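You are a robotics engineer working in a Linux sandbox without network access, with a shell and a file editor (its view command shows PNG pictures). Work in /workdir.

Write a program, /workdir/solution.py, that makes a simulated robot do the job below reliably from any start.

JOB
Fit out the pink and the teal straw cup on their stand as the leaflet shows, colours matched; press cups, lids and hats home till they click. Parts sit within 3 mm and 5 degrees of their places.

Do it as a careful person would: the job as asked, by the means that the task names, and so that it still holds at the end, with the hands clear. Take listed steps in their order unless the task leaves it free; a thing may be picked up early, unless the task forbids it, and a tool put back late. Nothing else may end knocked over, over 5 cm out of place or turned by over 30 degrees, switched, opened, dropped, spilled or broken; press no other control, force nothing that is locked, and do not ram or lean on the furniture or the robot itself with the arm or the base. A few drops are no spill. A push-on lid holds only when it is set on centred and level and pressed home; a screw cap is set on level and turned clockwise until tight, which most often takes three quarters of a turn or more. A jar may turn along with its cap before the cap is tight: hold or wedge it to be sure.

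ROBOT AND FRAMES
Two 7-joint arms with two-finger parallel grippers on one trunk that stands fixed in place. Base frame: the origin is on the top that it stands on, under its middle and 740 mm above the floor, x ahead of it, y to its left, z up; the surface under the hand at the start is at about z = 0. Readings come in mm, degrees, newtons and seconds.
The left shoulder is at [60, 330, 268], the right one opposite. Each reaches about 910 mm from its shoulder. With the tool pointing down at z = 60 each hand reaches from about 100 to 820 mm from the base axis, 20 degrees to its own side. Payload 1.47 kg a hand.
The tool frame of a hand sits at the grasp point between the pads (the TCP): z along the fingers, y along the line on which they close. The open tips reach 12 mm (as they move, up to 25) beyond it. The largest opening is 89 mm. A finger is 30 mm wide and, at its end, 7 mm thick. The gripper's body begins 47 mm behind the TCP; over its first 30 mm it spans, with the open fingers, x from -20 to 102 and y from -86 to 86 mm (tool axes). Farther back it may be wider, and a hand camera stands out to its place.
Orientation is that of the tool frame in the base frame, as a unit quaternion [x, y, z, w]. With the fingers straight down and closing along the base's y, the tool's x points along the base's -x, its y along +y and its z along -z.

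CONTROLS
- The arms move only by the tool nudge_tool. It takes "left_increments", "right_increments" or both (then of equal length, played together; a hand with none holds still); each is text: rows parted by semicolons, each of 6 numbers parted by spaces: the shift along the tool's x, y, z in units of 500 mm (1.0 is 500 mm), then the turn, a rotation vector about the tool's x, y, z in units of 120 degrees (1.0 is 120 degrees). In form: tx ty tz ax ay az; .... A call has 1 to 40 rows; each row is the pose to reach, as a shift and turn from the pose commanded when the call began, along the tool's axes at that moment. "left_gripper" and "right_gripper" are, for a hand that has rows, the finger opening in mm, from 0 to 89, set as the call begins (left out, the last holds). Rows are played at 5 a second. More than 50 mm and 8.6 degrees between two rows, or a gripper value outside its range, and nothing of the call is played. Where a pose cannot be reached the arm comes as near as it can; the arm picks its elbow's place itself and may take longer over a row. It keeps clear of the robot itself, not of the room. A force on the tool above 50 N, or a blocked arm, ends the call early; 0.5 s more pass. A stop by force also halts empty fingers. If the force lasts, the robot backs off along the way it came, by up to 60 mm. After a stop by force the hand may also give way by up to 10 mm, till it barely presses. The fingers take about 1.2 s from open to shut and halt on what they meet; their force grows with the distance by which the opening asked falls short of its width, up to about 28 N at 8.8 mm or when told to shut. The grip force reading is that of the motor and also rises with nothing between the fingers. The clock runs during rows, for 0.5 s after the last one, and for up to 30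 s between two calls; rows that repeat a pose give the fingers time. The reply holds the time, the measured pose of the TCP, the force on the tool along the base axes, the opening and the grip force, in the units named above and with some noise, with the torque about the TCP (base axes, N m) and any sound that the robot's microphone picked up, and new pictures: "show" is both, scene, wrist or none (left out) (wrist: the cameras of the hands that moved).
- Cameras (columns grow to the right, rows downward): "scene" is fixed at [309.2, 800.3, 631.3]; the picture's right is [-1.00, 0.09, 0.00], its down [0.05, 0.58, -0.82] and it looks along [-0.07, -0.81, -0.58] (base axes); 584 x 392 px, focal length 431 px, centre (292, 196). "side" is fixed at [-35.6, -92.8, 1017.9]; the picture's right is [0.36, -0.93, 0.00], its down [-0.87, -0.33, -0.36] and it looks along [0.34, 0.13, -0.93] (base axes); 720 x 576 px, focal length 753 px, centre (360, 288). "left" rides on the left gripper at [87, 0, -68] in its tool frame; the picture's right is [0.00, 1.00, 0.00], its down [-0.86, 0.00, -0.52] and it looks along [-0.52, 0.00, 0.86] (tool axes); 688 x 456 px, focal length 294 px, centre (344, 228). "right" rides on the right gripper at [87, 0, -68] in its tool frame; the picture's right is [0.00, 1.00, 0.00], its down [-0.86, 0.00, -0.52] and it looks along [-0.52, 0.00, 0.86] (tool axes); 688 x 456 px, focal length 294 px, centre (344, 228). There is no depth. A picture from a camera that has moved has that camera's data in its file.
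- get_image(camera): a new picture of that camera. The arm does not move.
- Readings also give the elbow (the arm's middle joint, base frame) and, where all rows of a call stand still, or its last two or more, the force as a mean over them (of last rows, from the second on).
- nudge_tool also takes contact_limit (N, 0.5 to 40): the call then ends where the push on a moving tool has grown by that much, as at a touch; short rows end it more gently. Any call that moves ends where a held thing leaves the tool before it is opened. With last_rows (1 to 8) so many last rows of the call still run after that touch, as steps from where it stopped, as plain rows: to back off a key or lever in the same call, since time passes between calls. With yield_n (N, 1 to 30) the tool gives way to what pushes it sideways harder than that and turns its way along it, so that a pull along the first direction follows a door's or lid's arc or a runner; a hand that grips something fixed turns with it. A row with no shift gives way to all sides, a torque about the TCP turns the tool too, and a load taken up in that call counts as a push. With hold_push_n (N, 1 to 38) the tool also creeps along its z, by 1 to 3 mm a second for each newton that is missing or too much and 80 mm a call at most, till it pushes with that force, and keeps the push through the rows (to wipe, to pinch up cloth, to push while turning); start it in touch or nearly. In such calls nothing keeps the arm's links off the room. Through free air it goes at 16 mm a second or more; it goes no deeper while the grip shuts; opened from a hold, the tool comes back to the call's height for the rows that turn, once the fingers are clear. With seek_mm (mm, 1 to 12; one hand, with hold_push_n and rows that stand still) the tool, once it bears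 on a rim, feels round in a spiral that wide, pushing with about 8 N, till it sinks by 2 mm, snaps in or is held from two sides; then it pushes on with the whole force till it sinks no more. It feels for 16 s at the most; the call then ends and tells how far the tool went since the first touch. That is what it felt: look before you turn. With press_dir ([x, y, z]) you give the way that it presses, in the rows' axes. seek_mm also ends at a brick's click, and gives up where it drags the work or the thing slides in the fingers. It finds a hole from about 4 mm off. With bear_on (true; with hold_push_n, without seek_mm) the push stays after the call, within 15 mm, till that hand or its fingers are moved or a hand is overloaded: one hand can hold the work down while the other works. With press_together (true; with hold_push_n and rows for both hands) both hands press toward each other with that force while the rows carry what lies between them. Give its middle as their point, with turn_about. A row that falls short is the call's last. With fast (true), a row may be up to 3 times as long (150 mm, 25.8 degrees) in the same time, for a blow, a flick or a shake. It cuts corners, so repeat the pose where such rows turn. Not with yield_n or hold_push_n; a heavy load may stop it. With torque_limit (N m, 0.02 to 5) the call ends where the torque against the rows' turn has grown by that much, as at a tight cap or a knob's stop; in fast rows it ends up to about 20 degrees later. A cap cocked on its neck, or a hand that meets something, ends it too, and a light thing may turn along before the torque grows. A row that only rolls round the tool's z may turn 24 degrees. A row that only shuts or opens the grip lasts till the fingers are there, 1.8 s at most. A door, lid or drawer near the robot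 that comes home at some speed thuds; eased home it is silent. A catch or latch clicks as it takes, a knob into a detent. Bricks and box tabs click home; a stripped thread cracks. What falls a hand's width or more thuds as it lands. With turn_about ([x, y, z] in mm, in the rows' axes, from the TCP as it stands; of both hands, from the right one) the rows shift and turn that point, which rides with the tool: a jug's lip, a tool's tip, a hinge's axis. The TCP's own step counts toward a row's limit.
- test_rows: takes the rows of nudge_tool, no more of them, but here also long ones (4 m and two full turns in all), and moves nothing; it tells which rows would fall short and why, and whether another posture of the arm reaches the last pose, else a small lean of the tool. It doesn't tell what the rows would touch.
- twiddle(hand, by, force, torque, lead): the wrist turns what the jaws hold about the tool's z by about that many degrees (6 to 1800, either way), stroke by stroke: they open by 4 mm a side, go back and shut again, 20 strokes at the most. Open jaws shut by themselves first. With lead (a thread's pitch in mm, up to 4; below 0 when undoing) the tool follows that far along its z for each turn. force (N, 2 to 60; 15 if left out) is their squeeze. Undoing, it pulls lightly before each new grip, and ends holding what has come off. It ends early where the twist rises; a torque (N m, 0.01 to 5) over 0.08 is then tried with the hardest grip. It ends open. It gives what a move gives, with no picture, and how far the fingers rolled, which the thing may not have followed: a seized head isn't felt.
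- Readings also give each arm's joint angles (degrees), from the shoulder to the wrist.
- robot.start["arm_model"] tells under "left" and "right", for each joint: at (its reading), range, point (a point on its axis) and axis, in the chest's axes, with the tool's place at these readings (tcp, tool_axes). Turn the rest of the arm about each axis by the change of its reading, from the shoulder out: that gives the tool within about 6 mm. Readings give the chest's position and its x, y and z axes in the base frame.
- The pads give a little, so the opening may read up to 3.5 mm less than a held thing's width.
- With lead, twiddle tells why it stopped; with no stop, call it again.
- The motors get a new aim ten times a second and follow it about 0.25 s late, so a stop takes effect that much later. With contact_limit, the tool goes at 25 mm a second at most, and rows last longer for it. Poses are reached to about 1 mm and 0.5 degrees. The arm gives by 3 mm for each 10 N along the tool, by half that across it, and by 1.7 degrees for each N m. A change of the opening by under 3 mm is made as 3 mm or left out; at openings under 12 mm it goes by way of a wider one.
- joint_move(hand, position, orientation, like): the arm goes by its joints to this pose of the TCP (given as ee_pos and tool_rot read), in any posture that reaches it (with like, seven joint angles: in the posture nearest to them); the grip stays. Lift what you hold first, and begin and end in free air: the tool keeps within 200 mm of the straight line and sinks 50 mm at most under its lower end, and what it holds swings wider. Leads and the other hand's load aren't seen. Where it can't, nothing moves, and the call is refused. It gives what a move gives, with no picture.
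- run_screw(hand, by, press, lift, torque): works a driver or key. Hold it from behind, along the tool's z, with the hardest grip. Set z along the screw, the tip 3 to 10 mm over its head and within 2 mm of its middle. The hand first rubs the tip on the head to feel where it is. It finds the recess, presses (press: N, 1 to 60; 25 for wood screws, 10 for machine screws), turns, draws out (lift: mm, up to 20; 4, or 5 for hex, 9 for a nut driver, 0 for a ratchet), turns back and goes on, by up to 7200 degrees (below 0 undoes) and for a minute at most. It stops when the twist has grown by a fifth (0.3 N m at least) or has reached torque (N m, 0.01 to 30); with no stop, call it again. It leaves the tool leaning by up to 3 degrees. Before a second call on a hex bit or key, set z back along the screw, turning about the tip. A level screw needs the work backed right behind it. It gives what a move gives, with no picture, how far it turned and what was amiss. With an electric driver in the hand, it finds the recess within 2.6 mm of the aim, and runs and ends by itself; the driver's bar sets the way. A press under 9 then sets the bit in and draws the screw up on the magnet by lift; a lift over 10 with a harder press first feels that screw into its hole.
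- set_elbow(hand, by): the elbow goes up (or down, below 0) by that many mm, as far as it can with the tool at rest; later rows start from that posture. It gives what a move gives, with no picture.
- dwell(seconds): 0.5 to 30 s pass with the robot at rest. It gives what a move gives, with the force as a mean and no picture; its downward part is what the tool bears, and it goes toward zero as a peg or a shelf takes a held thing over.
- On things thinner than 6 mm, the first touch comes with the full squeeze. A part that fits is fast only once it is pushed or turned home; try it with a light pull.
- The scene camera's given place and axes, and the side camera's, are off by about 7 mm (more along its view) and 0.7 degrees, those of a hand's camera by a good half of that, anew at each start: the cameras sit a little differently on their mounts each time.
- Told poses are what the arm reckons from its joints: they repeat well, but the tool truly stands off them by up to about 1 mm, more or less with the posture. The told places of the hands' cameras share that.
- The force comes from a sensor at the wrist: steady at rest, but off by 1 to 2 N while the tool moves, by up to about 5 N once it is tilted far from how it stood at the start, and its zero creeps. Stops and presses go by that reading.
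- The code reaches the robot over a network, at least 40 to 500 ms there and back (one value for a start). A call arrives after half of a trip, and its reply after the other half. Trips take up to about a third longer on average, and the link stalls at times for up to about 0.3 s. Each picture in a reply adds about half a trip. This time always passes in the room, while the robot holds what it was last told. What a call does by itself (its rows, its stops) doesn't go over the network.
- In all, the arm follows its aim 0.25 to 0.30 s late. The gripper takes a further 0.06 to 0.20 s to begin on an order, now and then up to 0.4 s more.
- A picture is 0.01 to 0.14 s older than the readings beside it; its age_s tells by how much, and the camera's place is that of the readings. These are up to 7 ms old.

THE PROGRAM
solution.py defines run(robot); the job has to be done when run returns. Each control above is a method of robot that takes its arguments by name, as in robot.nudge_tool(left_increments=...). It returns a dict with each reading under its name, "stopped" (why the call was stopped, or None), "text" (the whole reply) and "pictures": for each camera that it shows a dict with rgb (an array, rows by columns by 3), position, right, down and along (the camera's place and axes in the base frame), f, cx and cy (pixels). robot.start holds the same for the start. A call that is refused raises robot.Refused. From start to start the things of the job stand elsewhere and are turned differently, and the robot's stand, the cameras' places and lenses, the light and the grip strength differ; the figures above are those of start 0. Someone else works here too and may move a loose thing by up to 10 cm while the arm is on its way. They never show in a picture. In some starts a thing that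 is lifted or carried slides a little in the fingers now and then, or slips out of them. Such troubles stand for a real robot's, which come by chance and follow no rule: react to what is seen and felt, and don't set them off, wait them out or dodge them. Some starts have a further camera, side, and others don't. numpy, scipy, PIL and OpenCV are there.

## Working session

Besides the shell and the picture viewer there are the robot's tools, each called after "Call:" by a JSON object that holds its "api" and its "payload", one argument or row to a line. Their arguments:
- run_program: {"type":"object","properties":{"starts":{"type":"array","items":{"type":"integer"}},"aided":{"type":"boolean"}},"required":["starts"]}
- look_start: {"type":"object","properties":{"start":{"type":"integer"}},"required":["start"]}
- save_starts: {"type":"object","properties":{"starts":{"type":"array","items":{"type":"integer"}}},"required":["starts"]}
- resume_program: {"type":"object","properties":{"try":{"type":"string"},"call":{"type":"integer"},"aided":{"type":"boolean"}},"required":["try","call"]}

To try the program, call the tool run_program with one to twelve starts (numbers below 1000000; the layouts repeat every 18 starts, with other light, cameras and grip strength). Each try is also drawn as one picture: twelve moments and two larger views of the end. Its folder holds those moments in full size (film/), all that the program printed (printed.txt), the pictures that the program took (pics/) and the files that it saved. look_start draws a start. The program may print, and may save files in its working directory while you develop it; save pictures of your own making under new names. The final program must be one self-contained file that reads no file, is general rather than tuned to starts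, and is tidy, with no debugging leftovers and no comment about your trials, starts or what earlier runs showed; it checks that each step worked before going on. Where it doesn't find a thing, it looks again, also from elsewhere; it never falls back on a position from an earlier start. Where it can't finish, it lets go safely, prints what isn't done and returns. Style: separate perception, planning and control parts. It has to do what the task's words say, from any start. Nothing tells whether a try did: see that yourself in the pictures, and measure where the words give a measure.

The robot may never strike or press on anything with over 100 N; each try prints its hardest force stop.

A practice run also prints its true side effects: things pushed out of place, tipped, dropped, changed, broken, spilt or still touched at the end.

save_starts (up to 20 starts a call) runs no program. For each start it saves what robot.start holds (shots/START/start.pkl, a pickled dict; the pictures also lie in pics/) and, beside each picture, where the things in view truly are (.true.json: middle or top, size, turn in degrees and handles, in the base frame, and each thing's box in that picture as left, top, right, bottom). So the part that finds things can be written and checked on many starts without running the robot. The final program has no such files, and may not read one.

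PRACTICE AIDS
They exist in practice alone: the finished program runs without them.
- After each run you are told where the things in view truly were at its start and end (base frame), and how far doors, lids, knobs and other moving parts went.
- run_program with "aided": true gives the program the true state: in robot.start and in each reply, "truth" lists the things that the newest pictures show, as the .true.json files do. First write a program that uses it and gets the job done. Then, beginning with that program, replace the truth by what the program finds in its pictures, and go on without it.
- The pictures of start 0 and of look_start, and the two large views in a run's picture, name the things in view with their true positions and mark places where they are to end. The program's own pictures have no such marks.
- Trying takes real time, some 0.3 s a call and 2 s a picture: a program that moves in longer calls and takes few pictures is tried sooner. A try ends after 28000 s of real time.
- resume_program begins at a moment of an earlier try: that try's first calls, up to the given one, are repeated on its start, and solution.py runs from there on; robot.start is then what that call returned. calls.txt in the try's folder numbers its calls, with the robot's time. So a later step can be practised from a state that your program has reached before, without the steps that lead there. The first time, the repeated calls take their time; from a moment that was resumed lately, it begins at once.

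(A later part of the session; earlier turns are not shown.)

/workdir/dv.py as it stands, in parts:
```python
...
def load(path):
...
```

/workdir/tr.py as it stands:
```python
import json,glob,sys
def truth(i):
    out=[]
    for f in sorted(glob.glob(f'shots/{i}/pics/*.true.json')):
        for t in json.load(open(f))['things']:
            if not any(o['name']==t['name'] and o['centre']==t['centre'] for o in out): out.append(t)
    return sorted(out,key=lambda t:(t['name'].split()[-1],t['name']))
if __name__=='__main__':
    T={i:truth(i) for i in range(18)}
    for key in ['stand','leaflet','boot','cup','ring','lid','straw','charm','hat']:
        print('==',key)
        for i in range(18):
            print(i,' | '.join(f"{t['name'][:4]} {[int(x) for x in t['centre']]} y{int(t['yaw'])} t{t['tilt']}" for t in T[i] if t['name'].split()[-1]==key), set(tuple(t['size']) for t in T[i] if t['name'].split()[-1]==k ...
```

View /workdir/start0/pics/000_side.png

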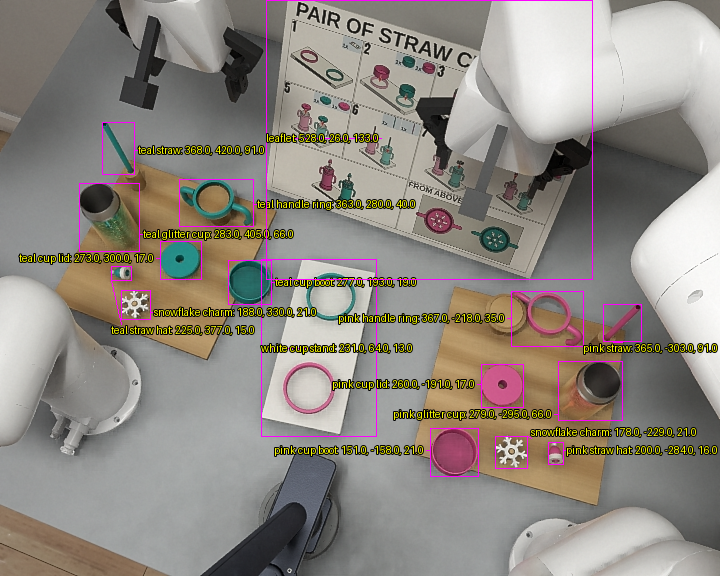

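```bash
cd /workdir && python3 tr.py | cut -c1-150 | sed 's/teal /t/; s/pink /p/' | awk 'NR>0' | grep -v leafl | head -175 | awk '{print}' | sed -n '1,19p;39,114p;153,171p'
```

```text
== stand
0 whit [231, 64, 13] y9 t0 {(240.0, 110.0, 25.0)}
1 whit [328, 26, 13] y5 t0 {(240.0, 110.0, 25.0)}
2 whit [345, -40, 13] y-93 t0 {(240.0, 110.0, 25.0)}
3 whit [289, 3, 13] y173 t0 
4 whit [286, 5, 13] y104 t0 
5 whit [378, 102, 13] y-92 t0 
6 whit [327, -56, 13] y176 t0 
7 whit [231, 37, 13] y-161 t0 
8 whit [286, -16, 13] y176 t0 
9 whit [361, 59, 13] y91 t0 
10 whit [323, 103, 13] y-166 t0 
11 whit [274, 20, 13] y18 t0 
12 whit [338, 5, 13] y-90 t0 
13 whit [300, -4, 13] y176 t0 
14 whit [227, -34, 13] y-21 t0 
15 whit [336, 60, 13] y-177 t0 
16 whit [302, 54, 13] y-65 t0 
17 whit [399, 58, 13] y-96 t0 
0 p[151, -158, 21] y-108 t0 | t[277, 193, 19] y-17 t12 {(60.0, 60.0, 26.0)}
1 p[243, -145, 21] y-90 t0 | t[219, 193, 19] y80 t12 {(60.0, 60.0, 26.0)}
2 p[224, -189, 20] y157 t15 | t[207, 170, 21] y-96 t0 {(60.0, 60.0, 26.0)}
3 p[243, -195, 21] y-90 t0 | t[225, 256, 21] y-103 t0 
4 p[428, -166, 21] y-73 t0 | t[244, 204, 21] y-90 t0 
5 p[228, -106, 21] y24 t0 | t[217, 453, 21] y32 t0 
6 p[243, -195, 21] y-90 t0 | t[258, 152, 20] y-54 t15 
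7 p[183, -136, 21] y11 t0 | t[193, 255, 21] y-90 t0 
8 p[209, -252, 21] y-89 t0 | t[196, 132, 20] y29 t15 
9 p[254, -141, 21] y-92 t0 | t[346, 335, 21] y179 t0 
10 p[253, -101, 21] y-91 t0 | t[217, 258, 21] y177 t0 
11 p[233, -188, 21] y145 t0 | t[259, 198, 21] y-90 t0 
12 p[239, -218, 21] y-86 t0 | t[243, 205, 21] y-90 t0 
13 p[224, -174, 21] y-122 t0 | t[259, 198, 21] y-86 t0 
14 p[179, -184, 19] y-147 t14 | t[201, 130, 21] y43 t0 
15 p[231, -74, 21] y-12 t0 | t[231, 279, 21] y-53 t0 
16 p[238, -153, 21] y-100 t0 | t[243, 255, 21] y-90 t0 
17 p[235, -122, 21] y66 t0 | t[214, 251, 21] y-89 t0 
== cup
0 p[279, -295, 66] y-85 t0 | t[283, 405, 66] y-90 t0 {(54.0, 54.0, 115.0)}
1 p[333, -295, 66] y-90 t0 | t[331, 403, 66] y-91 t0 {(54.0, 54.0, 115.0)}
2 p[297, -391, 35] y136 t90 | t[239, 326, 35] y108 t90 {(54.0, 54.0, 115.0)}
3 p[329, -304, 35] y-8 t90 | t[322, 364, 35] y-47 t90 
4 p[333, -345, 66] y-90 t0 | t[358, 356, 35] y-108 t90 
5 p[308, -251, 35] y-179 t90 | t[305, 397, 35] y179 t90 
6 p[333, -345, 66] y-90 t0 | t[287, 335, 35] y-69 t90 
7 p[297, -296, 66] y-89 t0 | t[279, 378, 35] y-54 t90 
8 p[293, -363, 35] y-42 t90 | t[360, 305, 35] y168 t90 
9 p[340, -294, 66] y-92 t0 | t[348, 410, 66] y-94 t0 
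10 p[230, -253, 35] y15 t90 | t[323, 442, 66] y-83 t0 
11 p[333, -347, 66] y-92 t0 | t[253, 339, 35] y-47 t90 
12 p[314, -341, 35] y142 t90 | t[360, 339, 35] y-115 t90 
13 p[301, -327, 35] y-36 t90 | t[340, 353, 66] y-86 t0 
14 p[277, -390, 66] y-88 t0 | t[296, 298, 66] y-89 t0 
15 p[360, -234, 35] y68 t90 | t[364, 457, 35] y160 t90 
16 p[313, -292, 35] y-7 t90 | t[333, 405, 66] y-90 t0 
17 p[353, -295, 66] y-88 t0 | t[313, 400, 35] y179 t90 
== ring
0 p[367, -218, 35] y74 t0 | t[363, 280, 40] y-90 t0 {(116.0, 58.0, 57.0)}
1 p[413, -170, 40] y-90 t0 | t[409, 276, 40] y-91 t0 {(116.0, 58.0, 57.0)}
2 p[413, -270, 40] y-90 t0 | t[379, 177, 40] y-96 t0 {(116.0, 58.0, 57.0)}
3 p[413, -220, 40] y-90 t0 | t[320, 180, 31] y-17 t5 
4 p[435, -255, 21] y-174 t55 | t[414, 229, 40] y-90 t0 
5 p[410, -162, 40] y-96 t0 | t[415, 332, 40] y-89 t0 
6 p[413, -220, 40] y-90 t0 | t[378, 161, 31] y17 t5 
7 p[376, -170, 40] y-89 t0 | t[363, 280, 40] y-90 t0 
8 p[380, -274, 40] y-89 t0 | t[413, 180, 40] y-90 t0 
9 p[423, -171, 40] y-92 t0 | t[420, 280, 40] y-94 t0 
10 p[423, -129, 40] y-91 t0 | t[417, 328, 40] y-83 t0 
11 p[419, -225, 40] y-92 t0 | t[429, 223, 40] y-90 t0 
12 p[347, -180, 35] y-176 t0 | t[413, 230, 40] y-90 t0 
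13 p[418, -227, 40] y-98 t0 | t[427, 234, 40] y-86 t0 
14 p[352, -262, 40] y-88 t0 | t[378, 174, 40] y-89 t0 
15 p[413, -120, 40] y-90 t0 | t[419, 328, 40] y-91 t0 
16 p[402, -206, 40] y-100 t0 | t[413, 280, 40] y-90 t0 
17 p[429, -167, 40] y-88 t0 | t[383, 280, 40] y-89 t0 
== lid
0 p[260, -191, 17] y-85 t0 | t[273, 300, 17] y-90 t0 {(57.0, 57.0, 18.0)}
1 p[323, -190, 17] y-90 t0 | t[320, 325, 17] y113 t0 {(57.0, 57.0, 18.0)}
2 p[323, -290, 17] y-90 t0 | t[291, 206, 17] y-96 t0 {(57.0, 57.0, 18.0)}
3 p[329, -218, 17] y11 t0 | t[314, 281, 17] y-103 t0 
4 p[326, -274, 17] y-90 t0 | t[324, 249, 17] y-90 t0 
5 p[336, -162, 17] y176 t0 | t[244, 269, 17] y-83 t0 
6 p[332, -219, 17] y119 t0 | t[299, 257, 17] y-85 t0 
7 p[286, -191, 17] y-89 t0 | t[273, 300, 17] y-90 t0 
8 p[288, -244, 17] y-14 t0 | t[323, 200, 17] y-90 t0 
9 p[339, -163, 17] y75 t0 | t[323, 237, 17] y166 t0 
10 p[339, -179, 17] y-55 t0 | t[309, 249, 17] y-28 t0 
11 p[336, -219, 17] y10 t0 | t[335, 214, 17] y-94 t0 
12 p[322, -257, 17] y-86 t0 | t[331, 215, 17] y12 t0 
13 p[327, -235, 17] y-98 t0 | t[336, 248, 17] y-86 t0 
14 p[271, -256, 17] y7 t0 | t[297, 192, 17] y1 t0 
15 p[315, -96, 17] y82 t0 | t[329, 349, 17] y-91 t0 
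16 p[309, -211, 17] y-100 t0 | t[323, 300, 17] y-90 t0 
17 p[340, -152, 17] y2 t0 | t[293, 298, 17] y-89 t0 
== straw
0 p[200, -284, 16] y16 t107 | t[225, 377, 15] y155 t106 {(18.0, 18.0, 27.0)}
1 p[288, -75, 7] y-135 t106 | t[263, 177, 7] y40 t106 {(18.0, 18.0, 27.0)}
2 p[175, -371, 7] y-65 t106 | t[257, 152, 15] y174 t106 {(18.0, 18.0, 27.0)}
3 p[238, -345, 22] y-90 t0 | t[374, 283, 15] y-162 t106 
4 p[269, -327, 15] y-103 t106 | t[239, 354, 22] y-90 t0 
5 p[207, -237, 16] y-11 t107 | t[412, 430, 15] y4 t106 
6 p[400, -316, 16] y106 t107 | t[397, 332, 15] y23 t106 
7 p[242, -274, 16] y91 t107 | t[144, 406, 7] y138 t106 
8 p[223, -379, 16] y141 t107 | t[215, 312, 15] y60 t106 
9 p[319, -234, 16] y59 t107 | t[211, 236, 15] y164 t106 
10 p[344, -37, 7] y95 t106 | t[218, 397, 15] y-100 t106 
11 p[298, -136, 11] y128 t78 | t[439, 333, 15] y-14 t106 
12 p[395, -343, 16] y-43 t107 | t[228, 331, 16] y161 t107 
13 p[228, -327, 22] y-98 t0 | t[205, 353, 14] y79 t63 
14 p[333, -395, 15] y-67 t106 | t[201, 297, 22] y-89 t0 
15 p[315, -34, 7] y134 t106 | t[219, 431, 15] y160 t106 
16 p[208, -300, 22] y-100 t0 | t[180, 396, 7] y153 t106 
17 p[289, -272, 16] y146 t107 | t[255, 355, 15] y-152 t106 
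```

```bash
cd /workdir && df -h . | tail -1; ls runs/008_start10 runs/008_start10/pics | head -30; head -8 runs/008_start10/calls.txt | cut -c1-300; du -sh runs/008_start10/*; python3 - <<'E'
import pickle
st,log=pickle.load(open('runs/008_start10/log.pkl','rb'))
print(st.keys()); print(log[3][3][0]); print({k:v for k,v in log[3][2].items() if k!='rgb'})
E
cat runs/008_start10/pics/$(ls runs/008_start10/pics | grep json | sed -n 8p) | head -c 600
```

```text
/dev/vda        252G  2.0G   80G   3% /
runs/008_start10:
calls.txt
film
film.png
log.pkl
pics
printed.txt
solution.py

runs/008_start10/pics:
000_left.json
000_left.png
000_right.json
000_right.png
000_scene.json
000_scene.png
000_side.json
000_side.png
006_left.json
006_left.png
011_right.json
011_right.png
015_right.json
015_right.png
019_left.json
019_left.png
022_left.json
022_left.png
026_left.json
026_left.png
1 1.5 s joint_move
2 4.0 s joint_move
3 6.5 s joint_move
4 7.7 s dwell
5 7.9 s get_image
6 9.8 s joint_move
7 11.5 s joint_move
8 12.7 s dwell
8.0K	runs/008_start10/calls.txt
2.8M	runs/008_start10/film
1.5M	runs/008_start10/film.png
52M	runs/008_start10/log.pkl
22M	runs/008_start10/pics
0	runs/008_start10/printed.txt
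52K	runs/008_start10/solution.py
dict_keys(['stopped', 'text', 'time', 'left_ee_pos', 'left_tool_rot', 'left_contact_force', 'left_ft_torque', 'left_gripper_width', 'left_grasp_force', 'left_joint angles', 'left_elbow', 'right_ee_pos', 'right_tool_rot', 'right_contact_force', 'right_ft_torque', 'right_gripper_width', 'right_grasp_force', 'right_joint angles', 'right_elbow', 'chest position', 'chest axes', 'truth', 'pictures', 'arm_model'])
{'name': 'white cup stand', 'centre': [323.0, 103.0, 13.0], 'size': [240.0, 110.0, 25.0], 'yaw': -166.0, 'tilt': 0, 'foot_top_z': [0.0, 25.0]}
{'position': array([291.5, 220.7, 379.1]), 'right': array([-0.2583,  0.966 , -0.0111]), 'down': array([0.9651, 0.2585, 0.0406]), 'along': array([ 4.210e-02, -2.000e-04, -9.991e-01]), 'f': 294.1, 'cx': 344.0, 'cy': 228.0, 'age_s': 0.033}
{"position": [291.5, 220.7, 379.1], "right": [-0.2583, 0.966, -0.0111], "down": [0.9651, 0.2585, 0.0406], "along": [0.0421, -0.0002, -0.9991], "f": 294.1, "cx": 344.0, "cy": 228.0, "age_s": 0.033}
```

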